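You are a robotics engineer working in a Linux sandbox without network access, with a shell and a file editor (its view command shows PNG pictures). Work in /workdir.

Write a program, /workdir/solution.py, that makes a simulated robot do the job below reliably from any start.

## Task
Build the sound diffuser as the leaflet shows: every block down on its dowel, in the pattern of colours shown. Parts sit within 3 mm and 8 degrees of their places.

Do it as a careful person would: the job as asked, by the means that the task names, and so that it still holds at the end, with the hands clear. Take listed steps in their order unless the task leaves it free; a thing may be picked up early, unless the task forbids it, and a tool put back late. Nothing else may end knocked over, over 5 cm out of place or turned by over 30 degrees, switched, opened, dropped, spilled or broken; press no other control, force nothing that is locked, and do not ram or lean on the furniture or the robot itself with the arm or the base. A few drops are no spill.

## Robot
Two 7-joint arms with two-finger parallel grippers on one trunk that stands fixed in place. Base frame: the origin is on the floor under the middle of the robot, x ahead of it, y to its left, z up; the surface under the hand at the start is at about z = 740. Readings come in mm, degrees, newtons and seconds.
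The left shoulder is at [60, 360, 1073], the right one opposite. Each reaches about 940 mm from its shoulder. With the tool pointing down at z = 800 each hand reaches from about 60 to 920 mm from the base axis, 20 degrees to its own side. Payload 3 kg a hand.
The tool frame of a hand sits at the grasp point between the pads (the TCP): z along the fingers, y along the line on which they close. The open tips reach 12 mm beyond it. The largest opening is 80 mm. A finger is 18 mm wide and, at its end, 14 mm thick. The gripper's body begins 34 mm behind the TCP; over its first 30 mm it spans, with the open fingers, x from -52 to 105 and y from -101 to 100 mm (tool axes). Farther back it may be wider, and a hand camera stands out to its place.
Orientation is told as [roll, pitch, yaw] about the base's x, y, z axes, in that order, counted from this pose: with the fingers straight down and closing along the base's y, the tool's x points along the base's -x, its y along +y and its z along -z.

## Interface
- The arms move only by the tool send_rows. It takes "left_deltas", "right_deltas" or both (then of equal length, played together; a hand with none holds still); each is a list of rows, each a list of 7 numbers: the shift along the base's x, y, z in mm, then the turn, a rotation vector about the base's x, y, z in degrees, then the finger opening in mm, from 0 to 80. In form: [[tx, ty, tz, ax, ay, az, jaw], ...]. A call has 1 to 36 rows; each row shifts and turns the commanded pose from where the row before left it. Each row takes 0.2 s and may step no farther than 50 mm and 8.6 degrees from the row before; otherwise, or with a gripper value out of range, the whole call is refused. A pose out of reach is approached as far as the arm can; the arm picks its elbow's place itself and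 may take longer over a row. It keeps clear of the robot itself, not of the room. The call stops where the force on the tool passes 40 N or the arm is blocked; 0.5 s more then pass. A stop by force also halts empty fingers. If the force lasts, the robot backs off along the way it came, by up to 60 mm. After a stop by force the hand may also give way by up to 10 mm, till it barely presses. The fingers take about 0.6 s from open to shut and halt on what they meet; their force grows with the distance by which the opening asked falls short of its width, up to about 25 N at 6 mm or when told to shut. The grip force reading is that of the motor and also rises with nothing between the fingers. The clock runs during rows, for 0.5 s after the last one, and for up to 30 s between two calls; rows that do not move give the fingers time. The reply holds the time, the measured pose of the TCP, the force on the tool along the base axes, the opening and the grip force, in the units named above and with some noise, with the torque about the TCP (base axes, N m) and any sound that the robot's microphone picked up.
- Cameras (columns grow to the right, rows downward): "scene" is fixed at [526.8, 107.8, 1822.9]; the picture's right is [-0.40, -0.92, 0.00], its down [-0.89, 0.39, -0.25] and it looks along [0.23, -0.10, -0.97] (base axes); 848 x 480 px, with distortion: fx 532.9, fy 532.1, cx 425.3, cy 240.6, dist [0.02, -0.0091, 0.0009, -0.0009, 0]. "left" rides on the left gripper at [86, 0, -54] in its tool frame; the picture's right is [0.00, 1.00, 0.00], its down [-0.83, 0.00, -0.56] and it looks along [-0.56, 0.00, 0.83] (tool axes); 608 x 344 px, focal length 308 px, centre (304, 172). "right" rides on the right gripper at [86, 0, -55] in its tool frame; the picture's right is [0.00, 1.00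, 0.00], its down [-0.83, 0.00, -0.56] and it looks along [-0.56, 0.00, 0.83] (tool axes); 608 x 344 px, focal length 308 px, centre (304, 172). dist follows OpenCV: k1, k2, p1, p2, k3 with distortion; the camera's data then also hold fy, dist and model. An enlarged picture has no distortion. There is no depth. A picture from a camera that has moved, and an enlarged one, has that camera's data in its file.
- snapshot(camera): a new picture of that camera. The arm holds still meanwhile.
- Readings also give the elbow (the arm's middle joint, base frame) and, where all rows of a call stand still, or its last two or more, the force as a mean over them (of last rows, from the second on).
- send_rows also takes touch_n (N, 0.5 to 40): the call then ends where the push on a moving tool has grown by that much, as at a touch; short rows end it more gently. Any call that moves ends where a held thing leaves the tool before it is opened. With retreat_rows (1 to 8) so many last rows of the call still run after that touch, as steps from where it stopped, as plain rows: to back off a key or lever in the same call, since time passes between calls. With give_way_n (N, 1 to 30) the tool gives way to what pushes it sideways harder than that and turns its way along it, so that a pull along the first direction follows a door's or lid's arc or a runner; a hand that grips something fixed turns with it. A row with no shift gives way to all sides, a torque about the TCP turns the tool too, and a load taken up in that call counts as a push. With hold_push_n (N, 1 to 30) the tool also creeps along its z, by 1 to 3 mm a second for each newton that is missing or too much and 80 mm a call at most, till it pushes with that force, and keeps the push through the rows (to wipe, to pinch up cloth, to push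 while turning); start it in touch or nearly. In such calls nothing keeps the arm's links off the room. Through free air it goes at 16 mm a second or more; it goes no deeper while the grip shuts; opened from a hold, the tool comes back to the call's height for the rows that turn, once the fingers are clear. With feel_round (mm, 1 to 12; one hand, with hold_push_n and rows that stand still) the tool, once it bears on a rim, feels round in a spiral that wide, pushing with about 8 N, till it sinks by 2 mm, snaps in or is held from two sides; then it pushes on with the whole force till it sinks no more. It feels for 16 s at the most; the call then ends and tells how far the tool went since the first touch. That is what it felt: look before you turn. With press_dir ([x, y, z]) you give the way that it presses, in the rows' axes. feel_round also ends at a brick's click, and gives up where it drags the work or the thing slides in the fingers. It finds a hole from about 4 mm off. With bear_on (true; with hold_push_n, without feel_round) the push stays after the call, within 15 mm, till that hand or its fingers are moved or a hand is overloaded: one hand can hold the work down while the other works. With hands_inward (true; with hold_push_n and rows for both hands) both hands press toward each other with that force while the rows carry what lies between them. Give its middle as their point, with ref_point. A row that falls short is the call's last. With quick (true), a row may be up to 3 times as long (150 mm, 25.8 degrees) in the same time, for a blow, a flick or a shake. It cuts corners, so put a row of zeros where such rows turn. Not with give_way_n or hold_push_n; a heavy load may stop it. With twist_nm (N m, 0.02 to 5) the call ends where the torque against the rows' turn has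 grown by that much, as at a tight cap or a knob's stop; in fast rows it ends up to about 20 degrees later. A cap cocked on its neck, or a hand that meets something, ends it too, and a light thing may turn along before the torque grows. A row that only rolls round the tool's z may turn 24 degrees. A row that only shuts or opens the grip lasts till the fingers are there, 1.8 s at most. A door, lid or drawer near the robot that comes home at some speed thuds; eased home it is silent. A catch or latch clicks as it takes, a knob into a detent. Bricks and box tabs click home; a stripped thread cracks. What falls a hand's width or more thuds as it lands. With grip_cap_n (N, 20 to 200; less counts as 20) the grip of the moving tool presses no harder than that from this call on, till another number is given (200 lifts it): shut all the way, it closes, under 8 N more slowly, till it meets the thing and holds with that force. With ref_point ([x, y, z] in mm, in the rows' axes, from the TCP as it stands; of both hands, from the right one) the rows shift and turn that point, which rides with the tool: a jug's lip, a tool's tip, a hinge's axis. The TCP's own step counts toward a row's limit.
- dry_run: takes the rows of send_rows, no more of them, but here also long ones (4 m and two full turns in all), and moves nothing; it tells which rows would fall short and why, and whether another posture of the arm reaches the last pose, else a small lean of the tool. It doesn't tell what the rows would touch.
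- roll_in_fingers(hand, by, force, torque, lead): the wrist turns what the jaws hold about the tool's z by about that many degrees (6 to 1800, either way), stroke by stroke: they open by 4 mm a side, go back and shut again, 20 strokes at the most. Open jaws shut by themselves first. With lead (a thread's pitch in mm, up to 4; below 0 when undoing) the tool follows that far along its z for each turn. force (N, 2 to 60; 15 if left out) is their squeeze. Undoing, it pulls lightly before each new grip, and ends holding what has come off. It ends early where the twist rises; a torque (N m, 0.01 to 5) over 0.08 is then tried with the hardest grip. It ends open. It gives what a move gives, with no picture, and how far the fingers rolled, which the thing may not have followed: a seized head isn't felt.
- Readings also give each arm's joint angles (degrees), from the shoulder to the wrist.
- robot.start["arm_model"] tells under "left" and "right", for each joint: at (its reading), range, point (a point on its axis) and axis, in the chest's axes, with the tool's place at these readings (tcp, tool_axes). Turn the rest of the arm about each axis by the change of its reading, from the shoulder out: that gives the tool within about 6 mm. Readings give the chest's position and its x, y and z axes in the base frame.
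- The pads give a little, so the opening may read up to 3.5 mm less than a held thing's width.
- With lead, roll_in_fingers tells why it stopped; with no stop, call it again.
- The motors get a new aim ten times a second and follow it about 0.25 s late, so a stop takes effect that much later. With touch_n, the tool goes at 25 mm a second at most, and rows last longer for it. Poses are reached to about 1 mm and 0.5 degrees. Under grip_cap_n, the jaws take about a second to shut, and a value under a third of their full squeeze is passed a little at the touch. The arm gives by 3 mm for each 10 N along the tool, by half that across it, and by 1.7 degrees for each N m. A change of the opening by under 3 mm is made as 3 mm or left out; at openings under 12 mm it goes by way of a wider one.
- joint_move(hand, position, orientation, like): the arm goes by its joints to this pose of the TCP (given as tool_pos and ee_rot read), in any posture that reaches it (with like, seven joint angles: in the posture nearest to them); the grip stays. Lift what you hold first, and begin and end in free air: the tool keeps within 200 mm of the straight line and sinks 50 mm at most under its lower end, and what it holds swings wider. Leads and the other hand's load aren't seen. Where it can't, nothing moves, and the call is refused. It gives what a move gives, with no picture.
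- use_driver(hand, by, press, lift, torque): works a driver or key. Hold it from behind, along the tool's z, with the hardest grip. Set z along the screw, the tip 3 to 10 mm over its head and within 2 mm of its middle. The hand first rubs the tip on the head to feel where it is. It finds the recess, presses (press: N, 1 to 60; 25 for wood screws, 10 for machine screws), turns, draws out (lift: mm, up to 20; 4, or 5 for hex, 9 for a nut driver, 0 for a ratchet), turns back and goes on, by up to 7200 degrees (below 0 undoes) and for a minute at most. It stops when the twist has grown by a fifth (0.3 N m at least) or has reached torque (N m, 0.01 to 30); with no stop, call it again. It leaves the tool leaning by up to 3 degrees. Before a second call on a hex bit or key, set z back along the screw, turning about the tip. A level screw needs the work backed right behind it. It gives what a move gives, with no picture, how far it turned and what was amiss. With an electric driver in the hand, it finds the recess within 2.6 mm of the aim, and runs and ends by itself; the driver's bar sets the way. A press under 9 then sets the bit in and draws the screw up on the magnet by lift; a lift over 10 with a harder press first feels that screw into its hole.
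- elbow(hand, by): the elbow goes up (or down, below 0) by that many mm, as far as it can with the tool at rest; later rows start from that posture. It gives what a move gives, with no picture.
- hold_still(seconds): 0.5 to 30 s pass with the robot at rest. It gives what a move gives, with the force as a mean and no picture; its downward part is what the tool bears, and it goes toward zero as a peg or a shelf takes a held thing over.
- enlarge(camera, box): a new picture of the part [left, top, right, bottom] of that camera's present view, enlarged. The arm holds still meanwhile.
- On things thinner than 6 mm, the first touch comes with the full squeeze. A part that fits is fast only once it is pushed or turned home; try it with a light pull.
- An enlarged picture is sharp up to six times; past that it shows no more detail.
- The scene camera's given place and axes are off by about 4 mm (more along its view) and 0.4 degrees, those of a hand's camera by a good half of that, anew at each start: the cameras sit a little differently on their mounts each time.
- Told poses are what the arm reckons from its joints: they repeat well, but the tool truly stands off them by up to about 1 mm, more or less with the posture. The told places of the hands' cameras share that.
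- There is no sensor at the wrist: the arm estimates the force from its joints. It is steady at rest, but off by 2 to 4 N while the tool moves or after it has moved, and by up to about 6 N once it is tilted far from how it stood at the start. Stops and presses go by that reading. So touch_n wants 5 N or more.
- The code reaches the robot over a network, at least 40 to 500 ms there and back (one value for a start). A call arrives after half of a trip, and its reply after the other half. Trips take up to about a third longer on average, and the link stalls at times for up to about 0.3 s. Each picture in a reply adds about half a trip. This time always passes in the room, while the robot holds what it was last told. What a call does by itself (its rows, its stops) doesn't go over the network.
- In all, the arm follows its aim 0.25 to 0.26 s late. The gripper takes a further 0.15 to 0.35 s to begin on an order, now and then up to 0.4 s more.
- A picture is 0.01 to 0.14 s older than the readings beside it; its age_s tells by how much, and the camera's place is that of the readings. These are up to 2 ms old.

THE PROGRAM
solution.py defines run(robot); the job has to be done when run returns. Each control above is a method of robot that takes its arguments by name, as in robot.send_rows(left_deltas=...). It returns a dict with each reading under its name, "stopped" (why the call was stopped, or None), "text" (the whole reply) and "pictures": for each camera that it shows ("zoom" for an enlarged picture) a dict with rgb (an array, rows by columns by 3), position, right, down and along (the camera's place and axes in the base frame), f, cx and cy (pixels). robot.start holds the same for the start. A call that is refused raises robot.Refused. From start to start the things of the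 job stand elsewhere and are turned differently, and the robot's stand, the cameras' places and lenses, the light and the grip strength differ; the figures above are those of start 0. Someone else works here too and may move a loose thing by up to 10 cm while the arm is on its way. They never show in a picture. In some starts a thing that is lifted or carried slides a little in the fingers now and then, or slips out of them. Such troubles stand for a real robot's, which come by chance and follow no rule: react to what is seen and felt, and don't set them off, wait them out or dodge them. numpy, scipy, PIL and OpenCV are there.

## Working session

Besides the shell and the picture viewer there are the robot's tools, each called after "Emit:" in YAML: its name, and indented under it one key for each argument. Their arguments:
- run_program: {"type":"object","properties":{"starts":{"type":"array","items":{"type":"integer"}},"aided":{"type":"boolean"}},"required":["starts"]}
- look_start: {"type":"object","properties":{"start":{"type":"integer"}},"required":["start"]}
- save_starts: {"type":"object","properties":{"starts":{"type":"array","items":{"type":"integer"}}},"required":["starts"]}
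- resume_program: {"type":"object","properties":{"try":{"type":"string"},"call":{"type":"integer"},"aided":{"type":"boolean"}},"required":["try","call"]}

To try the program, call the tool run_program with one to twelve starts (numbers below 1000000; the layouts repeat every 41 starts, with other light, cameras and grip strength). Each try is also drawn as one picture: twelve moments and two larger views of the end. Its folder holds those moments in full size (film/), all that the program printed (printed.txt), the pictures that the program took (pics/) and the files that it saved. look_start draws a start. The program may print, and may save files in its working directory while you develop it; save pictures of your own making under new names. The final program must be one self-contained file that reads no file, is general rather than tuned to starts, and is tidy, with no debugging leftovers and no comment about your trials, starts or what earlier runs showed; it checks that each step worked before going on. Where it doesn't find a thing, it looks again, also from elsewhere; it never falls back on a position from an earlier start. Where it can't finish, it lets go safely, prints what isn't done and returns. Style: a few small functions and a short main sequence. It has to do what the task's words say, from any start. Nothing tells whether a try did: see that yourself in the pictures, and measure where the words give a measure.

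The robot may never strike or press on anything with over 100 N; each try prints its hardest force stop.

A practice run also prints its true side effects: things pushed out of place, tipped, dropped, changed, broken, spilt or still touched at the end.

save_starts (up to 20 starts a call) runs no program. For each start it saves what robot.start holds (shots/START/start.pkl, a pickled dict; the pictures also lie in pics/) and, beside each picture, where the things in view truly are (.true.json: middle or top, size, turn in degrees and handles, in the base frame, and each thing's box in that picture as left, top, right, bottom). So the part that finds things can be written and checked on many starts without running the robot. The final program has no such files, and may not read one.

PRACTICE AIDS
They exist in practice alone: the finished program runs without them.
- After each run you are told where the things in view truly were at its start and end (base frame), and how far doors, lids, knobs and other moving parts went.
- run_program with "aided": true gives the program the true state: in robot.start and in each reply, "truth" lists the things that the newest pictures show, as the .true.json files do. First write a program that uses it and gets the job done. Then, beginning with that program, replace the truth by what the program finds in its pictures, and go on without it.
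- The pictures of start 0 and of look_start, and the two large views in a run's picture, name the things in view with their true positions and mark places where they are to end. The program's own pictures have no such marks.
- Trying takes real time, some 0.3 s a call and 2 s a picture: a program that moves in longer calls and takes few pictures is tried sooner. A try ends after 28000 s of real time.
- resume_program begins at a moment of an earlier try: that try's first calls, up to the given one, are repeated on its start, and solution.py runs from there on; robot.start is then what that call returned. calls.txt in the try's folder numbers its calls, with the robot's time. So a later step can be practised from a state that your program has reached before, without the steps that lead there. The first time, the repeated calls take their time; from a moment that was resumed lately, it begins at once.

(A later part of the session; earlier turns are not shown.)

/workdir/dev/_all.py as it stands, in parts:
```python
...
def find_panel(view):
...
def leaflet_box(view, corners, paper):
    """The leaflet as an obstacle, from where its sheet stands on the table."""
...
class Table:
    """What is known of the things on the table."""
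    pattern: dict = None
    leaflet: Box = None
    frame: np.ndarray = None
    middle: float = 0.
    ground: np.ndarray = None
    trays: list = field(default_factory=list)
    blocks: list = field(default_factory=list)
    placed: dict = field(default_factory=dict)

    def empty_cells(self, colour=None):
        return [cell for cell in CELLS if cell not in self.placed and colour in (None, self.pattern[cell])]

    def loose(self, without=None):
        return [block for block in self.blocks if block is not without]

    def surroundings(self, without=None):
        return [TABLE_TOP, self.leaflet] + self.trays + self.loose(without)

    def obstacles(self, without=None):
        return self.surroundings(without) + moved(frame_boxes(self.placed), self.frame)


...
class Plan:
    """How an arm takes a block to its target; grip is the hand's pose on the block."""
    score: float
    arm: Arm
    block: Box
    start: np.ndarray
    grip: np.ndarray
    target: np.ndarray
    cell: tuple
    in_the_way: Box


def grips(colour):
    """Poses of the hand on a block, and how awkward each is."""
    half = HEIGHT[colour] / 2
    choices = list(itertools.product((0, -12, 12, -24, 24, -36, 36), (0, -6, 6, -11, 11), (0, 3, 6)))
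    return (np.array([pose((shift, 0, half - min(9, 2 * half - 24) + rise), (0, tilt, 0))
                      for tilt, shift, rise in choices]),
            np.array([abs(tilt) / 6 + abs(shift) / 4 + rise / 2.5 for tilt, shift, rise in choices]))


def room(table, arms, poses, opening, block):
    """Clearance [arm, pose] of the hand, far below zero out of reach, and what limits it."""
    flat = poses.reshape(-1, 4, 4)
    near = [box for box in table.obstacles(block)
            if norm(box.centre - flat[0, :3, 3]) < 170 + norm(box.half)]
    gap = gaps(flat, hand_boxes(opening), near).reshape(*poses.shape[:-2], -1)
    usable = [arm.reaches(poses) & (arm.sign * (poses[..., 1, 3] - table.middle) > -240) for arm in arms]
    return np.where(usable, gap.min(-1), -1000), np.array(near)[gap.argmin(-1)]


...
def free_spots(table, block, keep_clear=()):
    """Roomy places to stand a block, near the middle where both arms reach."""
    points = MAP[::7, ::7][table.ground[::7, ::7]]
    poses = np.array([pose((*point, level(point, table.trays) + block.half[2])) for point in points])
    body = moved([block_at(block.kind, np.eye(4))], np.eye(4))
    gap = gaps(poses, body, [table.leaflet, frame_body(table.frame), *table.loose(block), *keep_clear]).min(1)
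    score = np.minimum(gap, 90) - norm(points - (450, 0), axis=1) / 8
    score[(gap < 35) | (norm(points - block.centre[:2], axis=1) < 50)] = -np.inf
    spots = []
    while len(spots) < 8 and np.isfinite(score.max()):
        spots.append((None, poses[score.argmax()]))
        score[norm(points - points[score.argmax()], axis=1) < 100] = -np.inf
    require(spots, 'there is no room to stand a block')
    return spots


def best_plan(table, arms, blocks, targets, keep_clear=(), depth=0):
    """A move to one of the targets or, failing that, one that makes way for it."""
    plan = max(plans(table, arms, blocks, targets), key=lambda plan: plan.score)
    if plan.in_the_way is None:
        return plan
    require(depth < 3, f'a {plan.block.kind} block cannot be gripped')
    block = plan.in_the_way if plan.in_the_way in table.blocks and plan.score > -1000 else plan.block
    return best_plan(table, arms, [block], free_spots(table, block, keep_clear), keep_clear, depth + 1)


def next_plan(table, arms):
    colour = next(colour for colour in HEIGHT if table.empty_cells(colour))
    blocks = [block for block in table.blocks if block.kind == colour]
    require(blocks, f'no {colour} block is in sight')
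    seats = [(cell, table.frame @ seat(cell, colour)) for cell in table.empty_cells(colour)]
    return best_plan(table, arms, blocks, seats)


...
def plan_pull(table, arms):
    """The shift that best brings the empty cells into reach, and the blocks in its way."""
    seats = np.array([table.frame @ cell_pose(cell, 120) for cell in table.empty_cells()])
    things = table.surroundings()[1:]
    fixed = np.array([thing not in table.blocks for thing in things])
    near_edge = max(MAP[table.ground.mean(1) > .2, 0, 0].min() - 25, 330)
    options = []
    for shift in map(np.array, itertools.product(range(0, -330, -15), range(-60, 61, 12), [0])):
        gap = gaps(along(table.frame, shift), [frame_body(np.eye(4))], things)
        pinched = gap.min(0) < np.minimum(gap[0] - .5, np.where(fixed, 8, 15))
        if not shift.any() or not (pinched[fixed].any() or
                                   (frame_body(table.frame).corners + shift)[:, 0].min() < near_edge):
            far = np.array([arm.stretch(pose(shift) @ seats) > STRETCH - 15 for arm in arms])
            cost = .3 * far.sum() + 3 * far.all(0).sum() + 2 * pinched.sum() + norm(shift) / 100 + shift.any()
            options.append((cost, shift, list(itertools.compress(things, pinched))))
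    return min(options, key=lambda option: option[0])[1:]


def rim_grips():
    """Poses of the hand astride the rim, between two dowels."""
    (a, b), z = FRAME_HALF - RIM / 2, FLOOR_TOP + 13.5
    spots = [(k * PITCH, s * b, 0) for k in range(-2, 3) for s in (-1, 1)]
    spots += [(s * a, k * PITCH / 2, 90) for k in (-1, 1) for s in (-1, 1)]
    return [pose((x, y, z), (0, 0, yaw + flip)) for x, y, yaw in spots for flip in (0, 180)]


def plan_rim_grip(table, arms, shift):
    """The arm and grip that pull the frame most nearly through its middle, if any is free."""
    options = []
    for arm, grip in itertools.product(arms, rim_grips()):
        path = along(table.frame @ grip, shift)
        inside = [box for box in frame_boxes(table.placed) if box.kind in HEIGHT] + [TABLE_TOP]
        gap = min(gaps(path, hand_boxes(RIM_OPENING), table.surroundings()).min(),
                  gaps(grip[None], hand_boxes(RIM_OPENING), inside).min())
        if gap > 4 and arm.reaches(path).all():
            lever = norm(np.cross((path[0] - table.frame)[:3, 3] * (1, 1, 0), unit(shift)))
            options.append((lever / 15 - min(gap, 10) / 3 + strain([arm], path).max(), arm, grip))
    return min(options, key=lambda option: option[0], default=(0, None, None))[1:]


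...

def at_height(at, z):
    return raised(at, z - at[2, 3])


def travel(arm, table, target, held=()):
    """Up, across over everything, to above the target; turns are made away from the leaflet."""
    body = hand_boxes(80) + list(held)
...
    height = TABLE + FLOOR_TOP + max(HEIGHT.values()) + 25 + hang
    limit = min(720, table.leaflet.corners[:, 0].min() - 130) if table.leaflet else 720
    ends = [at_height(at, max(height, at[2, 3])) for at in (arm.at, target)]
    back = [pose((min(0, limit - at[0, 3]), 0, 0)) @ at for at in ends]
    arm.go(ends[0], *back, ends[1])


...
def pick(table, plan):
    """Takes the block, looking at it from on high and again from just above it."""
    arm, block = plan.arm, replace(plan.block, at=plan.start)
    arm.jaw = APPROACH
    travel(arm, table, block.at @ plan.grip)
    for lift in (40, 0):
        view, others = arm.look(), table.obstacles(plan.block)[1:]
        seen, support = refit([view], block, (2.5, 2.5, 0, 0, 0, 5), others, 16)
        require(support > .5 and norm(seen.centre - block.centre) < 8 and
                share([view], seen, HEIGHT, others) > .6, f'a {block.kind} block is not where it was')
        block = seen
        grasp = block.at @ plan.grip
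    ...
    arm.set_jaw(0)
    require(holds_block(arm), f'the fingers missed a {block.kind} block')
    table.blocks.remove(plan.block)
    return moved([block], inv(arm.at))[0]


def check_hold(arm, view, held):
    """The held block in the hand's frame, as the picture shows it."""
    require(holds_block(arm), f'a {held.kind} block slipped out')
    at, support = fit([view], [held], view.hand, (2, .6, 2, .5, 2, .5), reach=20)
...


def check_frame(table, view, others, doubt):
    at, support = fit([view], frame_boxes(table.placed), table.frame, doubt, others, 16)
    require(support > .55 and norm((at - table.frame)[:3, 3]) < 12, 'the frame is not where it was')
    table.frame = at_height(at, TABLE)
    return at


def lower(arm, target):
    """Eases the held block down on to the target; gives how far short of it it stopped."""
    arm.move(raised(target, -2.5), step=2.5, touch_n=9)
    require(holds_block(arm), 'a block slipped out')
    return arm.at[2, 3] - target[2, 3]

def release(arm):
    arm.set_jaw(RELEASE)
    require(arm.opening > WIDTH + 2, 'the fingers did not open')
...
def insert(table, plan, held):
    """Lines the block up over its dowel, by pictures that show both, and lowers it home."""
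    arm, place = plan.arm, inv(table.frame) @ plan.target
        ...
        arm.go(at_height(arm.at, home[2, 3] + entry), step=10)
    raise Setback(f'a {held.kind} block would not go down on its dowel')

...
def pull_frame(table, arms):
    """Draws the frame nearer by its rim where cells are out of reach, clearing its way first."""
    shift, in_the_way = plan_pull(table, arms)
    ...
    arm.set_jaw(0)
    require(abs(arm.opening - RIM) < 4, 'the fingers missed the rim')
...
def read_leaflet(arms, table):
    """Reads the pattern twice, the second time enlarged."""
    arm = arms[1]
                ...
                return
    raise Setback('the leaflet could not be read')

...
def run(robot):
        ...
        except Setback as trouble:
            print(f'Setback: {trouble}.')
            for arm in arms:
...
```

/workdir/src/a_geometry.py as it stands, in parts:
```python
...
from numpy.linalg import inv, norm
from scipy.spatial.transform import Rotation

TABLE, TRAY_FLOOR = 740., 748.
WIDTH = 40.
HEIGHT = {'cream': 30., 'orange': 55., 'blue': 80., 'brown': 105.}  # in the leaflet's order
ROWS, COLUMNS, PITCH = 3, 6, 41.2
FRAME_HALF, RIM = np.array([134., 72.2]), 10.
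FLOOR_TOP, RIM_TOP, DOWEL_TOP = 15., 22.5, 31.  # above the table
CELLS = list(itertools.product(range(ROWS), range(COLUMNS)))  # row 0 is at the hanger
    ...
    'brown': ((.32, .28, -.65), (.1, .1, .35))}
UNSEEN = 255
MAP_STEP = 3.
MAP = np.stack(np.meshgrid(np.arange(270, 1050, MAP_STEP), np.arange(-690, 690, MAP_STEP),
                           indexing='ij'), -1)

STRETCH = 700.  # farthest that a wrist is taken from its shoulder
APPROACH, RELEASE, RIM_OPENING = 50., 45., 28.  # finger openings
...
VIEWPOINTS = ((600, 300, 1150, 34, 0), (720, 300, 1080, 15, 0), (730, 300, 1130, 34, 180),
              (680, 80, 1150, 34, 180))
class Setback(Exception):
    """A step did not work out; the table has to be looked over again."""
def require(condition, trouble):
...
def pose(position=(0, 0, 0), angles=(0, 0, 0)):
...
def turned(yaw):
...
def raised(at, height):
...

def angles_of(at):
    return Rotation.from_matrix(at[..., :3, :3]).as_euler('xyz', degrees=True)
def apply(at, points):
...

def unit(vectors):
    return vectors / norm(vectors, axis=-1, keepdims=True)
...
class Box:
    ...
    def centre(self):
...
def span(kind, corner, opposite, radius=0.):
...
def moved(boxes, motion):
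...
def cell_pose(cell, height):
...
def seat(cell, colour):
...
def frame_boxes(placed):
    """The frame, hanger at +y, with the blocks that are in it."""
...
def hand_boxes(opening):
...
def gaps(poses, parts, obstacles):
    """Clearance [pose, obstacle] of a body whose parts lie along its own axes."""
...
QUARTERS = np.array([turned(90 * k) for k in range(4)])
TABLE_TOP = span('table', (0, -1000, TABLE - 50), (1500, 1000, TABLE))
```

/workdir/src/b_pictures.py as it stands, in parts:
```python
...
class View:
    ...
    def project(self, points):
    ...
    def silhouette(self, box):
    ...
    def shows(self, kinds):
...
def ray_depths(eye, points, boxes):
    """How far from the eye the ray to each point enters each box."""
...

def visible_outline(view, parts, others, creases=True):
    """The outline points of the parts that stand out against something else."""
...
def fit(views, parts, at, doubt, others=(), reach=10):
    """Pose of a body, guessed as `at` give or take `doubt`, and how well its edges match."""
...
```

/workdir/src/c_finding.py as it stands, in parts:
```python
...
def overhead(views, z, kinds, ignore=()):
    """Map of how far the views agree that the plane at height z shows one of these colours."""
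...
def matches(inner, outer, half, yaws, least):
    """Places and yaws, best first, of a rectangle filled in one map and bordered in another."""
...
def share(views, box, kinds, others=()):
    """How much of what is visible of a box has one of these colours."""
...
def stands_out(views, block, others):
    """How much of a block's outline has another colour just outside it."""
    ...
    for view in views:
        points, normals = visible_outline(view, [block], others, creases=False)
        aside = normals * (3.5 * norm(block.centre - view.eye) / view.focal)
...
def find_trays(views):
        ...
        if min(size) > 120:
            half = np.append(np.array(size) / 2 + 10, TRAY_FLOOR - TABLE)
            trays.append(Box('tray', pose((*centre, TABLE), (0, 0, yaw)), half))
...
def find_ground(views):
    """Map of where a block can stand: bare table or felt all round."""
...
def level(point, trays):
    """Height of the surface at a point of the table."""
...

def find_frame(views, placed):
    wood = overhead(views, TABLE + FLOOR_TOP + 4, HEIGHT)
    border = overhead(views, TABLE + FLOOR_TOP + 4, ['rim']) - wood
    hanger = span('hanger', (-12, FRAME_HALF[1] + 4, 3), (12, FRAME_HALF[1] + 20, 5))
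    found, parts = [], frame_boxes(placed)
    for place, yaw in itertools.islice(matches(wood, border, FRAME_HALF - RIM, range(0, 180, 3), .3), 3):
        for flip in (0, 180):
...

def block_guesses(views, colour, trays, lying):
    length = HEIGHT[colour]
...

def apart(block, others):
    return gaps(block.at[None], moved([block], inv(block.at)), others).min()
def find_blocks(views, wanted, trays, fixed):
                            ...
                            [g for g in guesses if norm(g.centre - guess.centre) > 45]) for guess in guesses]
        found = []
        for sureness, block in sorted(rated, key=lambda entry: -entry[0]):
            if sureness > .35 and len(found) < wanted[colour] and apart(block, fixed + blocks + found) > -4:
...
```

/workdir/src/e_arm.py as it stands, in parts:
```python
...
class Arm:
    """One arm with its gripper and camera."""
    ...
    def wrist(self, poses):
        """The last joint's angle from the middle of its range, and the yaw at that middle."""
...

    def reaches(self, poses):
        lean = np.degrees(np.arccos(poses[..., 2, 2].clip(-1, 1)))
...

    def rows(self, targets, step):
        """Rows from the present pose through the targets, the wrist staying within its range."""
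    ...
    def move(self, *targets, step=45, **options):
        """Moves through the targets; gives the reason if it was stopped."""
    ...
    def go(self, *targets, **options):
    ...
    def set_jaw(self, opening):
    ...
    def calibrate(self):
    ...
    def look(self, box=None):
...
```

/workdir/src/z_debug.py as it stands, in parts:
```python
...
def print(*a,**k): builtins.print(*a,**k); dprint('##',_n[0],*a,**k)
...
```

```bash
cd /workdir && python3 - <<'E'
# ---- geometry
s=open('src/a_geometry.py').read()
s=s.replace('''def angles_of(at):''','''def at_height(at, z):
    return raised(at, z - at[2, 3])


def angles_of(at):''')
s=s.replace('''def unit(vectors):''','''def lean(poses):
    return np.degrees(np.arccos(poses[..., 2, 2].clip(-1, 1)))


def unit(vectors):''')
open('src/a_geometry.py','w').write(s)

s=open('src/b_pictures.py').read()
s=s.replace("def visible_outline(view, parts, others, creases=True):","def visible_outline(view, parts, others, creases=False):")
open('src/b_pictures.py','w').write(s)

# ---- finding
s=open('src/c_finding.py').read()
s=s.replace("visible_outline(view, [block], others, creases=False)","visible_outline(view, [block], others)")
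s=s.replace("half = np.append(np.array(size) / 2 + 10, TRAY_FLOOR - TABLE)","half = np.append(np.array(size) / 2 + 10, TRAY_RIM - TABLE)")
a=s.index("def block_guesses"); 
s=s[:a]+'''def standing_guesses(views, colour, trays):
    taller = [other for other in HEIGHT if HEIGHT[other] > HEIGHT[colour]]
    solid = np.minimum(overhead(views, TABLE + 4 + HEIGHT[colour], [colour], taller),
                       overhead(views, TRAY_FLOOR + 4, HEIGHT))
    for place, yaw in matches(solid, -solid, np.full(2, WIDTH / 2), range(0, 90, 9), .35):
        yield block_at(colour, pose((*place, level(place, trays) + HEIGHT[colour] / 2), (0, 0, yaw)))


def refit(views, block, doubt, others=(), reach=10):
    """The block laid on its edges in the views; doubt is along the base's axes."""
    spot = pose(block.centre)
    at, support = fit(views, moved([block], inv(spot)), spot, doubt, others, reach)
    return moved([block], at @ inv(spot))[0], support


def likeliest(views, guesses, doubt, others):
    """How sure the best of some guesses at one block is once it is fitted, and that block."""
    block, support = max((refit(views, guess, doubt, others, 6) for guess in guesses),
                         key=lambda result: result[1])
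    return support * share(views, block, [block.kind], others) * stands_out(views, block, others), block


def apart(block, others):
    return gaps(block.at[None], moved([block], inv(block.at)), others).min()


def find_standing(views, wanted, trays, fixed):
    """The blocks that stand on the table and the trays, tall ones first as they hide the others."""
    blocks = []
    for colour in reversed(HEIGHT):
        guesses = [g for g in standing_guesses(views, colour, trays) if apart(g, fixed + blocks) > -8]
        rated = [likeliest(views, [guess, replace(guess, at=guess.at @ turned(45))], (3, 3, 0, 0, 0, 10),
                           fixed + blocks + [g for g in guesses if norm(g.centre - guess.centre) > 45])
                 for guess in guesses]
        found = []
        for sureness, block in sorted(rated, key=lambda entry: -entry[0]):
            if sureness > SURE and len(found) < wanted[colour] and apart(block, fixed + blocks + found) > -4:
                found.append(block)
        blocks += found
    return blocks


def evidence(view, colour, known):
    """Per pixel: 1 for this colour where no known thing explains it, below 0 for anything else."""
    shown = view.shows([colour])
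    score = np.where(shown, 1, np.where(view.shows(['table', 'felt', 'paper']), -1, -.3))
    for box in known + view.fingers:
        covered = cv2.fillConvexPoly(np.zeros_like(view.labels), view.silhouette(box), 1) > 0
        score[covered & (~shown | (box.kind == colour))] = 0
    return np.pad(cv2.GaussianBlur(score, (0, 0), 1.5), 1)


def agreement(views, scores, points):
    """The mean evidence at each point over the views that take it in."""
    total, count = 0, 1
    for view, score in zip(views, scores):
        pixels = view.project(points)
        columns, rows = np.moveaxis((pixels + 1.5).clip(0, np.array(score.shape[::-1]) - 1).astype(int), -1, 0)
        total, count = total + score[rows, columns], count + view.inside(pixels)
    return total / count


def stray_spots(views, colour, known, near):
    """Places, likeliest first, where a block of this colour may be in any attitude."""
    points = np.stack([np.insert(MAP[::3, ::3], 2, z, 2) for z in np.arange(TABLE + 12, TABLE + 150, 9)])
    solid = agreement(views, [evidence(view, colour, known) for view in views], points)
    score = uniform_filter(solid, 3) - uniform_filter(solid, (3, 13, 13)).clip(0) - (points[..., 2] - TABLE) / 600
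    if near is not None:
        score -= norm(points[..., :2] - near[:2], axis=-1).clip(50, 300) / 500
    while True:
        spot = points[np.unravel_index(score.argmax(), score.shape)]
        score[norm(points[..., :2] - spot[:2], axis=-1) < 70] = -np.inf
        yield spot


def stray_guesses(views, colour, spot, known):
    """Blocks near the spot, in any attitude, that keep within the colour in all the views."""
    random, scores = np.random.default_rng(0), [evidence(view, colour, known) for view in views]
    hull = np.array(list(itertools.product((-.9, 0, .9), repeat=3))) * block_at(colour, None).half
    poses = pose(spot)[None]
    for count, shift, turn in ((6000, 18, 180), (80, 6, 14), (80, 4, 10), (80, 2, 5), (80, 1, 3)):
        nudges = np.tile(np.eye(4), (len(poses) * count, 1, 1))
        nudges[:, :3, 3] = random.normal(0, shift, (len(nudges), 3))
        nudges[:, :3, :3] = Rotation.from_rotvec(random.normal(0, turn, (len(nudges), 3)), True).as_matrix()
        nudges[::count] = np.eye(4)
        tries = poses.repeat(count, 0) @ nudges
        points = hull @ tries[:, :3, :3].transpose(0, 2, 1) + tries[:, None, :3, 3]
        rating = agreement(views, scores, points).mean(1) - (TABLE - points[..., 2].min(1)).clip(0) / 20
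        best = rating.reshape(60, -1).argmax(1) + np.arange(60) * (len(rating) // 60)
        poses = tries[best[rating[best].argsort()[::-1]]]
    guesses = []
    for block in (block_at(colour, at) for at in poses):
        if all(norm(block.corners[:, None] - other.corners, axis=2).min(1).mean() > 4 for other in guesses):
            guesses.append(block)
    return guesses[:8]


def hole_sign(views, block, others):
    """Above 0 where the underside is seen to have the hole, below 0 where it is seen plain."""
    ring = np.array([turned(angle)[:3, 0] for angle in range(0, 360, 45)])
    points = apply(block.at, np.vstack([2 * ring, 11 * ring]) - (0, 0, block.half[2]))
    signs = [0]
    for view in views:
        facing = unit(points[0] - view.eye) @ block.at[:3, 2]
        free = ray_depths(view.eye, points, [block, *others, *view.fingers]).argmin(1) == 0
        pixels = view.project(points)
        if facing > .3 and free.all() and view.inside(pixels).all():
            light = view.rgb[tuple(pixels.round().astype(int).T[::-1])].sum(1) + 10
            signs.append(facing * (.85 - np.sort(light[:8])[2] / np.median(light[8:])))
    return sum(signs)


def find_stray(views, colour, spot, known):
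    """The block near the spot, its z axis pointing away from its hole, or None."""
    sureness, block = likeliest(views, stray_guesses(views, colour, spot, known), (2, 2, 2, 5, 5, 5), known)
    if sureness < SURE or apart(block, [box for box in known if box.kind in HEIGHT] + [TABLE_TOP]) < -5:
        return None
    ways = [block, replace(block, at=block.at @ pose(angles=(180, 0, 0)))]
    return max(ways, key=lambda way: hole_sign(views, way, known) + way.at[2, 2] / 100)


'''
open('src/c_finding.py','w').write(s)
s=open('src/a_geometry.py').read()
s=s.replace("TABLE, TRAY_FLOOR = 740., 748.","TABLE, TRAY_FLOOR, TRAY_RIM = 740., 748., 754.")
s=s.replace("from scipy.spatial","from scipy.ndimage import uniform_filter\nfrom scipy.spatial")
s=s.replace("UNSEEN = 255\n","UNSEEN = 255\nSURE = .35  # least product of matching edges, matching colour and contrast for a block\n")
open('src/a_geometry.py','w').write(s)

# ---- arm
s=open('src/e_arm.py').read()
a=s.index("    def reaches"); b=s.index("    def rows")
s=s[:a]+'''    def reaches(self, poses, middle):
        """Whether the hand gets there with the wrist clear of the other arm and of the room."""
        stretch = np.maximum(self.stretch(poses), self.stretch(raised(poses, 150)))
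        outward = self.sign * (poses[..., 1, 3] + 207 * poses[..., 1, 2] - middle)
        return ((stretch < STRETCH) & (lean(poses) < 65) & (outward > -260) & (outward < 520) &
                (abs(self.wrist(poses)[0]) < 148 - .6 * lean(poses)))

'''+s[b:]
open('src/e_arm.py','w').write(s)
E
cat > src/f_planning.py <<'E'
# ---------------------------------------------------------------- planning

@dataclass
class Table:
    """What is known of the things on the table."""
    pattern: dict = None
    leaflet: Box = None
    frame: np.ndarray = None
    middle: float = 0.
    ground: np.ndarray = None
    trays: list = field(default_factory=list)
    blocks: list = field(default_factory=list)
    placed: dict = field(default_factory=dict)
    last_spot: np.ndarray = None
    setbacks: int = 0  # since a block was last set in

    def empty_cells(self, colour=None):
        return [cell for cell in CELLS if cell not in self.placed and colour in (None, self.pattern[cell])]

    def missing(self, colour):
        return len(self.empty_cells(colour)) - sum(block.kind == colour for block in self.blocks)

    def loose(self, without=None):
        return [block for block in self.blocks if block is not without]

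    def things(self, without=None):
        return [self.leaflet] + self.loose(without) + moved(frame_boxes(self.placed), self.frame)

    def stands(self, block):
        """Whether a block is upright on the table or a tray."""
        foot = block.centre[2] - block.half[2]
        return lean(block.at) < 4 and abs(foot - level(block.centre, self.trays)) < 4


@dataclass
class Plan:
    """How an arm takes a block to its target; grip is the hand's pose on the block."""
    score: float
    arm: Arm
    block: Box
    start: np.ndarray
    grip: np.ndarray
    target: np.ndarray
    cell: tuple
    in_the_way: Box


def grips(colour, standing):
    """Poses of the hand on a block, and how awkward each is."""
    block = block_at(colour, np.eye(4))
    top = block.half[2] - min(9, HEIGHT[colour] - 24)
    if standing:
        choices = itertools.product(range(-36, 37, 12), (0, -6, 6, -11, 11), (top, top + 3, top + 6))
    else:
        choices = itertools.product(range(-180, 180, 6), (0, -8, 8), (top, 0, -top))
    poses = np.array([pose((shift, 0, z), (0, tilt, 0)) for tilt, shift, z in choices])
    poses = poses[gaps(poses, hand_boxes(80), [block])[:, 0] > 4]
    return poses, abs(poses[:, 0, 3]) / 4 + (abs(poses[:, 2, 3]) - top).clip(0) / 2.5


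def room(table, arms, poses, opening, block):
    """Clearance [arm, pose] of the hand, far below zero out of reach, and what limits it."""
    spot = poses.reshape(-1, 4, 4)[0, :3, 3]
    near = [box for box in [TABLE_TOP] + table.trays + table.things(block)
            if norm(box.centre - spot) < 260 + norm(box.half)]
    usable = np.array([arm.reaches(poses, table.middle) for arm in arms])
    gap = np.zeros((*poses.shape[:-2], len(near)))
    gap[usable.any(0)] = gaps(poses[usable.any(0)], hand_boxes(opening), near)
    return np.where(usable, gap.min(-1), -1000), np.array(near)[gap.argmin(-1)]


def strain(arms, poses):
    return np.array([(arm.wrist(poses)[0] / 150) ** 2 + (arm.stretch(poses) / STRETCH) ** 20 +
                     lean(poses) / 12 + (lean(poses) / 55) ** 4 for arm in arms])


def plans(table, arms, blocks, targets):
    """The best way for each block, all alike, to each (cell, pose) of the targets.

    After setbacks chance has a say in the choice of arm and turn, so that a failure isn't repeated.
    """
    choices, awkward = grips(blocks[0].kind, table.stands(blocks[0]))
    random = np.random.default_rng(table.setbacks)

    def rate(at, opening, least, plenty, block):
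        poses = (at @ QUARTERS)[:, None] @ choices
        gap, limit = room(table, arms, poses, opening, block)
        score = np.minimum(gap, plenty) - strain(arms, poses) - (gap < least) * (80 - 3 * gap)
        score += random.uniform(0, 2 * max(table.setbacks - 1, 0), (len(arms), len(QUARTERS), 1))
        return score, np.where(gap < least, limit, None)

    ends = [rate(at, RELEASE - 1, 1, 5, blocks[0] if len(blocks) == 1 else None) for _, at in targets]
    for block in blocks:
        take, at_start = rate(block.at, APPROACH, 3, 9, block)
        for (cell, at), (put, at_end) in zip(targets, ends):
            own_side = np.array([arm.sign * at[1, 3] / 300 for arm in arms])
            scores = take[:, :, None] + put[:, None] - awkward + own_side[:, None, None, None]
            a, i, j, g = np.unravel_index(scores.argmax(), scores.shape)
            yield Plan(scores.max() - lean(at) / 3, arms[a], block, block.at @ QUARTERS[i], choices[g],
                       at @ QUARTERS[j], cell, at_start[a, i, g] or at_end[a, j, g])


def free_spots(table, block, keep_clear=()):
    """Roomy places to stand a block where both arms reach; a fallen one may be laid there too."""
    points = MAP[::7, ::7][table.ground[::7, ::7]]
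    floors = np.array([pose((*point, level(point, table.trays))) for point in points])
    post = span('post', (-20, -20, 0), (20, 20, 100))
    gap = gaps(floors, [post], [table.leaflet, frame_body(table.frame), *table.loose(block), *keep_clear]).min(1)
    score = np.minimum(gap, 90) - norm(points - (480, 0), axis=1) / 8
    score[(gap < 35) | (norm(points - block.centre[:2], axis=1) < 50)] = -np.inf
    attitudes = [pose((0, 0, block.half[2]))]
    if not table.stands(block):
        attitudes += [pose((0, 0, WIDTH / 2), (0, -90, yaw)) for yaw in (-40, 40)]
    spots = []
    while len(spots) < 8 * len(attitudes) and np.isfinite(score.max()):
        spots += [(None, floors[score.argmax()] @ attitude) for attitude in attitudes]
        score[norm(points - points[score.argmax()], axis=1) < 100] = -np.inf
    require(spots, 'there is no room to stand a block')
    return spots


def best_plan(table, arms, blocks, targets, keep_clear=(), depth=0):
    """A move to one of the targets or, failing that, one that makes way for it."""
    plan = max(plans(table, arms, blocks, targets), key=lambda plan: plan.score)
    if plan.in_the_way is None:
        return plan
    require(depth < 3, f'a {plan.block.kind} block cannot be gripped')
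    block = plan.in_the_way if plan.in_the_way in table.blocks and plan.score > -1000 else plan.block
    return best_plan(table, arms, [block], free_spots(table, block, keep_clear), keep_clear, depth + 1)


def next_plan(table, arms):
    """Stands up what has fallen; else sets in a block of the colour whose turn it is."""
    for block in table.blocks:
        if not table.stands(block):
            return best_plan(table, arms, [block], free_spots(table, block))
    colour = next(colour for colour in HEIGHT if table.empty_cells(colour))
    blocks = [block for block in table.blocks if block.kind == colour]
    require(blocks, f'no {colour} block is in sight')
    seats = [(cell, table.frame @ seat(cell, colour)) for cell in table.empty_cells(colour)]
    return best_plan(table, arms, blocks, seats)


def frame_body(at):
    return Box('frame', raised(at, 18), np.append(FRAME_HALF, 15))


def along(at, shift):
    return np.array([pose(part * shift) @ at for part in np.linspace(0, 1, 16)])


def plan_pull(table, arms):
    """The shift that best brings the empty cells into reach, and the blocks in its way."""
    seats = np.array([table.frame @ cell_pose(cell, 120) for cell in table.empty_cells()])
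    things = [table.leaflet] + table.trays + table.blocks
    fixed = np.array([thing not in table.blocks for thing in things])
    near_edge = max(MAP[table.ground.mean(1) > .2, 0, 0].min() - 25, 330)
    options = []
    for shift in map(np.array, itertools.product(range(0, -330, -15), range(-60, 61, 12), [0])):
        gap = gaps(along(table.frame, shift), [frame_body(np.eye(4))], things)
        pinched = gap.min(0) < np.minimum(gap[0] - .5, np.where(fixed, 8, 15))
        if not shift.any() or not (pinched[fixed].any() or
                                   (frame_body(table.frame).corners + shift)[:, 0].min() < near_edge):
            far = np.array([arm.stretch(pose(shift) @ seats) > STRETCH - 15 for arm in arms])
            cost = .3 * far.sum() + 3 * far.all(0).sum() + 2 * pinched.sum() + norm(shift) / 100 + shift.any()
            options.append((cost, shift, list(itertools.compress(things, pinched))))
    return min(options, key=lambda option: option[0])[1:]


def rim_grips():
    """Poses of the hand astride the rim, between two dowels."""
    (a, b), z = FRAME_HALF - RIM / 2, FLOOR_TOP + 13.5
    spots = [(k * PITCH, s * b, 0) for k in range(-2, 3) for s in (-1, 1)]
    spots += [(s * a, k * PITCH / 2, 90) for k in (-1, 1) for s in (-1, 1)]
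    return [pose((x, y, z), (0, 0, yaw + flip)) for x, y, yaw in spots for flip in (0, 180)]


def plan_rim_grip(table, arms, shift):
    """The arm and grip that pull the frame most nearly through its middle, if any is free."""
    inside = [box for box in frame_boxes(table.placed) if box.kind in HEIGHT] + [TABLE_TOP]
    options = []
    for arm, grip in itertools.product(arms, rim_grips()):
        path, hand = along(table.frame @ grip, shift), hand_boxes(RIM_OPENING)
        gap = min(gaps(path, hand, [table.leaflet] + table.trays + table.blocks).min(),
                  gaps(grip[None], hand, inside).min())
        if gap > 2 and arm.reaches(path, table.middle).all():
            lever = norm(np.cross((path[0] - table.frame)[:3, 3] * (1, 1, 0), unit(shift)))
            options.append((lever / 15 - min(gap, 10) / 3 + strain([arm], path).max(), arm, grip))
    return min(options, key=lambda option: option[0], default=(0, None, None))[1:]


E
cat > src/g_actions.py <<'E'
# ---------------------------------------------------------------- moving and looking

def travel(arm, table, target, held=()):
    """Up, across over everything, to above the target; turns are made away from the leaflet."""
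    body = hand_boxes(80) + list(held)
    hang = max(-(box.corners @ at[2, :3]).min() for box in body for at in (arm.at, target))
    height = TABLE + FLOOR_TOP + max(HEIGHT.values()) + 25 + hang
    limit = min(720, table.leaflet.corners[:, 0].min() - 130) if table.leaflet else 720
    ends = [at_height(at, max(height, at[2, 3])) for at in (arm.at, target)]
    back = [pose((min(0, limit - at[0, 3]), 0, 0)) @ at for at in ends]
    arm.go(ends[0], *back, ends[1], step=30 if held else 45)


def make_way(arms, table, working):
    for arm in arms:
        rest = pose((600, table.middle + 400 * arm.sign, 1050))
        if arm is not working and norm(arm.at - rest) > 5:
            travel(arm, table, rest)


def look_over(arms, table):
    """Pictures of the whole table, from somewhat different places after each setback."""
    aside = pose((-20 * (table.setbacks % 3), 0, 25 * (table.setbacks % 2)))
    views = []
    for arm in arms:
        make_way(arms, table, arm)
        arm.jaw = 80.
        for x, y, z, pitch, yaw in VIEWPOINTS:
            travel(arm, table, aside @ pose((x, table.middle + y * arm.sign, z), (0, pitch, yaw)))
            if arm.mount is None:
                arm.calibrate()
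            views.append(arm.look())
    return views


def look_round(arms, table, spot):
    """Close pictures of a spot from all the sides that the nearer arm gets to."""
    arm = arms[int(spot[1] < table.middle)]
    make_way(arms, table, arm)
    arm.jaw = 80.
    stations = np.array([pose((*spot[:2], max(905, spot[2] + 120)), (0, 0, yaw)) @ pose((-back, 0, 0), (0, pitch, 0))
                         for yaw, back, pitch in zip(range(0, 360, 45), [100, 10] * 4, [0, 15] * 4)])
    clear = gaps(stations, hand_boxes(80), [table.leaflet])[:, 0] > 25
    stations = stations[clear & arm.reaches(stations, table.middle)]
    views = []
    for station in stations[arm.wrist(stations)[0].argsort()]:
        travel(arm, table, station)
        views.append(arm.look())
    return views


def read_leaflet(arms, table):
    """Reads the pattern twice, the second time enlarged."""
    arm = arms[1]
    make_way(arms, table, arm)
    for x, y in ((600, 0), (540, -80), (640, 80), (640, -150)):
        travel(arm, table, pose((x, table.middle + y, 1100), (0, -22, 0)))
        view = arm.look()
        misfit, pattern, corners, paper = find_panel(view)
        if misfit < 0:
            box = np.r_[corners.min(0) - 30, corners.max(0) + 30].clip(0, view.labels.shape[::-1] * 2)
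            if find_panel(arm.look(box.astype(int).tolist()))[1] == pattern:
                table.pattern, table.leaflet = pattern, leaflet_box(view, corners, paper)
                return
    raise Setback('the leaflet could not be read')


def examine(arms, table, colour, spot, far_views=()):
    """Looks closely for a block at a spot and notes it, as set in if it is down in a cell of its colour."""
    views = look_round(arms, table, spot)
    block = find_stray(views if len(views) > 3 else views + list(far_views), colour, spot, table.things())
    if block is None:
        return
    for cell in table.empty_cells(colour):
        offset = inv(table.frame @ seat(cell, colour)) @ block.at
        if norm(offset[:3, 3]) < 3.5 and lean(offset) < 4 and abs((angles_of(offset)[2] + 45) % 90 - 45) < 5:
            table.placed[cell] = colour
            return
    if table.stands(block):
        place = (*block.centre[:2], level(block.centre, table.trays) + block.half[2])
        block.at = pose(place, (0, 0, angles_of(block.at)[2]))
    table.blocks.append(block)


def survey(arms, table):
    """Finds the frame and the loose blocks; what has changed since the last time is examined."""
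    views = look_over(arms, table)
    if table.frame is None:
        table.trays = find_trays(views)
        if len(table.trays) == 2:
            table.middle = np.mean([tray.centre[1] for tray in table.trays])
        read_leaflet(arms, table)
        table.frame = find_frame(views, table.placed)
        wanted = {colour: table.missing(colour) for colour in HEIGHT}
        table.blocks = find_standing(views, wanted, table.trays, [table.leaflet, frame_body(table.frame)])
    else:
        table.frame = find_frame(views, table.placed, table.frame)
        table.blocks = [block for block in table.blocks if still_there(views, block, table.things(block))]
    table.ground = find_ground(views)
    for colour in reversed(HEIGHT):
        spots = stray_spots(views, colour, table.things(), table.last_spot)
        for _ in range(table.missing(colour) + 2):
            if table.missing(colour):
                examine(arms, table, colour, next(spots), views)


# ---------------------------------------------------------------- handling

def holds_block(arm):
    return arm.jaw == 0 and abs(arm.opening - WIDTH) < 4


def withdrawn(at, distance):
    """The hand drawn up from a grip, its pads keeping in their planes."""
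    return pose(distance * unit(np.array([0, 0, 1]) - at[:3, 1] * at[2, 1])) @ at


def pick(table, plan):
    """Takes the block, looking at it from on high and again from just above it."""
    arm, block = plan.arm, replace(plan.block, at=plan.start)
    table.blocks.remove(plan.block)
    arm.jaw = APPROACH
    travel(arm, table, withdrawn(block.at @ plan.grip, 40))
    for distance in (40, 0):
        seen, support = refit([arm.look()], block, (2.5, 2.5, 1.5, 0, 0, 5), table.things(), 16)
        require(support > .5 and norm(seen.centre - block.centre) < 9, f'a {block.kind} block is not where it was')
        block.at = at_height(seen.at, block.centre[2])
        grasp = block.at @ plan.grip
        arm.go(at_height(withdrawn(grasp, 40), arm.at[2, 3]), withdrawn(grasp, distance), touch_n=9)
    arm.set_jaw(0)
    require(holds_block(arm), f'the fingers missed a {block.kind} block')
    return replace(block, at=inv(arm.at) @ block.at)


def check_hold(arm, view, held):
    """The held block in the hand's frame, as the picture shows it."""
    require(holds_block(arm), f'a {held.kind} block slipped out')
    at, support = fit([view], [held], view.hand, (2, .6, 2, .3, 1.2, .4), reach=24)
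    return moved([held], inv(view.hand) @ at)[0] if support > .4 else held


def check_frame(table, view, others, doubt):
    at, support = fit([view], frame_boxes(table.placed), table.frame, doubt, others, 16)
    require(support > .5 and norm((at - table.frame)[:3, 3]) < 12, 'the frame is not where it was')
    table.frame = at_height(at, TABLE)
    return at


def lower(arm, target):
    """Eases the held block down on to the target; gives how far short of it it stopped."""
    arm.move(raised(target, -3), step=2.5, touch_n=9)
    require(holds_block(arm), 'a block slipped out')
    return arm.at[2, 3] - target[2, 3]


def settle(arm, home):
    """Lowers the held block on its dowel, feeling round where it catches; tells if it is down."""
    if lower(arm, home) > 9:
        arm.move(hold_push_n=10, feel_round=4, press_dir=[0, 0, -1])
        return lower(arm, at_height(arm.at, home[2, 3])) < 3.5
    return arm.at[2, 3] - home[2, 3] < 3.5


def release(arm):
    arm.set_jaw(RELEASE)
    require(arm.opening > WIDTH + 2, 'the fingers did not open')
    arm.go(raised(arm.at, 35), step=18)


def insert(table, plan, held):
    """Lines the block up over its dowel, by pictures that show both, and lowers it home."""
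    arm, place = plan.arm, inv(table.frame) @ plan.target
    around = [HEIGHT[colour] for cell, colour in table.placed.items()
              if norm(np.subtract(cell, plan.cell)) < 2]
    entry = max(around + [DOWEL_TOP - FLOOR_TOP]) + 7
    travel(arm, table, plan.target @ inv(held.at), [held])
    for _ in range(5):
        view = arm.look()
        held = check_hold(arm, view, held)
        frame = check_frame(table, view, table.loose() + moved([held], view.hand), (2, 2, 1.5, .15, .15, 1))
        home = at_height(table.frame, (frame[2, 3] + TABLE) / 2) @ place @ inv(held.at)
        close = norm((raised(home, entry) - arm.at)[:3, 3]) < 5
        arm.go(at_height(home, max(arm.at[2, 3], home[2, 3] + entry)), raised(home, entry), step=25)
        if close and settle(arm, home):
            release(arm)
            table.placed[plan.cell], table.setbacks = held.kind, 0
            return
        arm.go(at_height(arm.at, home[2, 3] + entry), step=10)
    raise Setback(f'a {held.kind} block would not go down on its dowel')


def put_down(table, arm, held, target):
    """Sets the held block down on a free place."""
    travel(arm, table, target @ inv(held.at), [held])
    home = target @ inv(check_hold(arm, arm.look(), held).at)
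    arm.go(at_height(home, arm.at[2, 3]), raised(home, 15), touch_n=9)
    lower(arm, home)
    release(arm)


def carry_out(table, arms, plan):
    make_way(arms, table, plan.arm)
    table.last_spot = plan.block.centre
    held = pick(table, plan)
    try:
        if plan.cell is not None:
            return insert(table, plan, held)
        put_down(table, plan.arm, held, plan.target)
    except Setback:
        table.last_spot = plan.arm.at[:3, 3]
        if holds_block(plan.arm):
            table.last_spot = plan.block.centre
            put_down(table, plan.arm, held, plan.start)
        raise
    table.last_spot = plan.target[:3, 3]
    if table.stands(plan.block):
        table.blocks.append(replace(held, at=plan.target))
    else:
        examine(arms, table, held.kind, table.last_spot)
        require(not table.missing(held.kind), f'a {held.kind} block is not where it was put')


def pull_frame(table, arms):
    """Draws the frame nearer by its rim where cells are out of reach, clearing its way first."""
    shift, in_the_way = plan_pull(table, arms)
    if not shift.any():
        return
    lane = [frame_body(at) for at in along(table.frame, shift)]
    while any(block in table.blocks for block in in_the_way):
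        block = next(block for block in in_the_way if block in table.blocks)
        carry_out(table, arms, best_plan(table, arms, [block], free_spots(table, block, lane), lane))
    arm, grip = plan_rim_grip(table, arms, shift)
    if arm is None:
        return
    make_way(arms, table, arm)
    arm.jaw = RIM_OPENING
    travel(arm, table, table.frame @ grip)
    for lift in (40, 0):
        check_frame(table, arm.look(), table.loose(), (3, 3, 0, 0, 0, 1))
        arm.go(at_height(table.frame @ grip, arm.at[2, 3]), raised(table.frame @ grip, lift), touch_n=9)
    arm.set_jaw(0)
    require(abs(arm.opening - RIM) < 4, 'the fingers missed the rim')
    arm.go(pose(shift) @ arm.at, step=8, touch_n=20)
    arm.set_jaw(RIM_OPENING)
    table.frame = pose(shift) @ table.frame
    travel(arm, table, arm.at)
    check_frame(table, arm.look(), table.loose(), (3, 3, 0, 0, 0, 2))


def back_off(arm):
    """Sets down what a hand still holds, lets go and takes the hand straight up."""
    if holds_block(arm):
        arm.move(at_height(arm.at, TABLE + 15), step=5, touch_n=9)
    if arm.jaw == 0:
        arm.set_jaw(min(80., arm.opening + 6))
    arm.move(at_height(arm.at, max(arm.at[2, 3], 930)), step=20)


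# ---------------------------------------------------------------- the job

def build(arms, table):
    survey(arms, table)
    if table.empty_cells() and all(map(table.stands, table.blocks)):
        pull_frame(table, arms)
    for _ in range(3 * len(CELLS)):
        if table.empty_cells():
            carry_out(table, arms, next_plan(table, arms))
    require(not table.empty_cells(), 'the blocks keep getting in the way')


def run(robot):
    arms, table = [Arm(robot, 'left'), Arm(robot, 'right')], Table()
    while table.setbacks < PATIENCE:
        try:
            build(arms, table)
            make_way(arms, table, None)
            break
        except (Setback, robot.Refused) as trouble:
            print(f'Setback: {trouble}.')
            table.setbacks += 1
            for arm in arms:
                back_off(arm)
    if table.empty_cells():
        print('Not done: no block is set in at (row, column)', *table.empty_cells())
E
python3 - <<'E'
s=open('/workdir/src/a_geometry.py').read()
s=s.replace("STRETCH = 700.","PATIENCE = 6  # setbacks in a row before giving up\nSTRETCH = 700.")
open('/workdir/src/a_geometry.py','w').write(s)
s=open('/workdir/src/c_finding.py').read()
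s=s.replace('''def find_frame(views, placed):
''','''def find_frame(views, placed, before=None):
    parts = frame_boxes(placed)
    if before is not None:
        at, support = fit(views, parts, before, (4, 4, 0, 0, 0, 2))
        if support > .6:
            return at
''').replace("    found, parts = [], frame_boxes(placed)\n","    found = []\n")
s=s.replace('''def apart(block, others):''','''def still_there(views, block, others):
    sureness, seen = likeliest(views, [block], (3, 3, 0, 0, 0, 5), others)
    return sureness > SURE and norm(seen.centre - block.centre) < 6


def apart(block, others):''')
open('/workdir/src/c_finding.py','w').write(s)
E
cat dev/t_plans.py; cat dev/t_find.py
```

```text
from env import *
class R: 
    start={s+k:v for s in ('left','right') for k,v in (('_tool_pos',[500,0,1000]),('_ee_rot',[0,0,0]))}
def six(m): return np.r_[m[:3,3], angles_of(m)]
def table_of(run):
    V=views_of(run); t=Table(); nominal=pose((-85.68,0,54.31),(145.78,0,90)); P=pics(run); c=P[6]
    v=View(c,camera_pose(c),camera_pose(c)@inv(nominal),80,table_grey(P[3]['rgb']))
    m,t.pattern,q,paper=find_panel(v); t.leaflet=leaflet_box(v,q,paper)
    t.trays=find_trays(V); t.middle=np.mean([x.centre[1] for x in t.trays]); t.frame=find_frame(V,{}); t.ground=find_ground(V)
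    t.blocks=find_blocks(V,dict(cream=5,orange=5,blue=4,brown=4),t.trays,[t.leaflet,frame_body(t.frame)])
    return t
if __name__=='__main__':
  for run in RUNS:
    f=f'/workdir/dev/tab_{start_of(run)}.pkl'
    if not os.path.exists(f): pickle.dump(table_of(run),open(f,'wb'))
    t=pickle.load(open(f,'rb')); arms=[Arm(R,'left'),Arm(R,'right')]; t0=time.time()
    def do(p):
        t.blocks.remove(p.block)
        if p.cell is None: t.blocks.append(replace(p.block,at=p.target))
        else: t.placed[p.cell]=p.block.kind
        g=six(p.grip); print(('%s%s'%(p.arm.side[0].upper(),p.block.kind[:2]))+('*' if p.cell is None else '')+('/%.0f'%g[4] if abs(g[4])>1 else '')+('x%.0f'%g[0] if abs(g[0])>1 else '')+'(%.0f)'%p.score,end=' ')
    shift,way=plan_pull(t,arms); print(start_of(run),len(t.blocks),'mid %.0f'%t.middle,t.frame[:2,3].round(),shift,len(way),end=' ')
    lane=[frame_body(at) for at in along(t.frame,shift)]
    for b in way:
        while b in t.blocks: do(best_plan(t,arms,[b],free_spots(t,b,lane),lane))
    if shift.any():
        a,g=plan_rim_grip(t,arms,shift); print('grip',a and (a.side,g[:2,3]))
        if a: t.frame=pose(shift)@t.frame
    for _ in range(30):
        if not t.empty_cells(): break
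        try: do(next_plan(t,arms))
        except Setback as e: print(e); break
    print('%.0fs'%(time.time()-t0))
from env import *
for run in RUNS:
    t0=time.time(); V=views_of(run); T=truth(start_of(run)); t1=time.time()
    trays=find_trays(V); F=find_frame(V,{}); t2=time.time()
    f=[t for t in T if 'frame' in t['name']][0]; Ft=pose((*f['centre'][:2],740),(0,0,f['yaw']))@pose((0,-11.8,0),(0,0,0))
    print(start_of(run),[(2*t.half[:2]).round() for t in trays],(inv(Ft)@F)[:2,3],angles_of(inv(Ft)@F)[2].round(1))
    fixed=[Box('frame',raised(F,15),np.append(FRAME_HALF,15))]
    B=find_blocks(V,dict(cream=5,orange=5,blue=4,brown=4),trays,fixed); E=[]
    for t in T:
        if 'block' in t['name']:
            b=min((b for b in B if b.kind in t['name']),key=lambda b:norm(b.centre-t['centre']))
            E.append([*(b.centre-t['centre']),(angles_of(b.at)[2]-t['yaw']+45)%90-45])
    print('    ',abs(np.array(E)).max(0),np.std(E,0),'%.1f %.1f %.1f'%(t1-t0,t2-t1,time.time()-t2))
```

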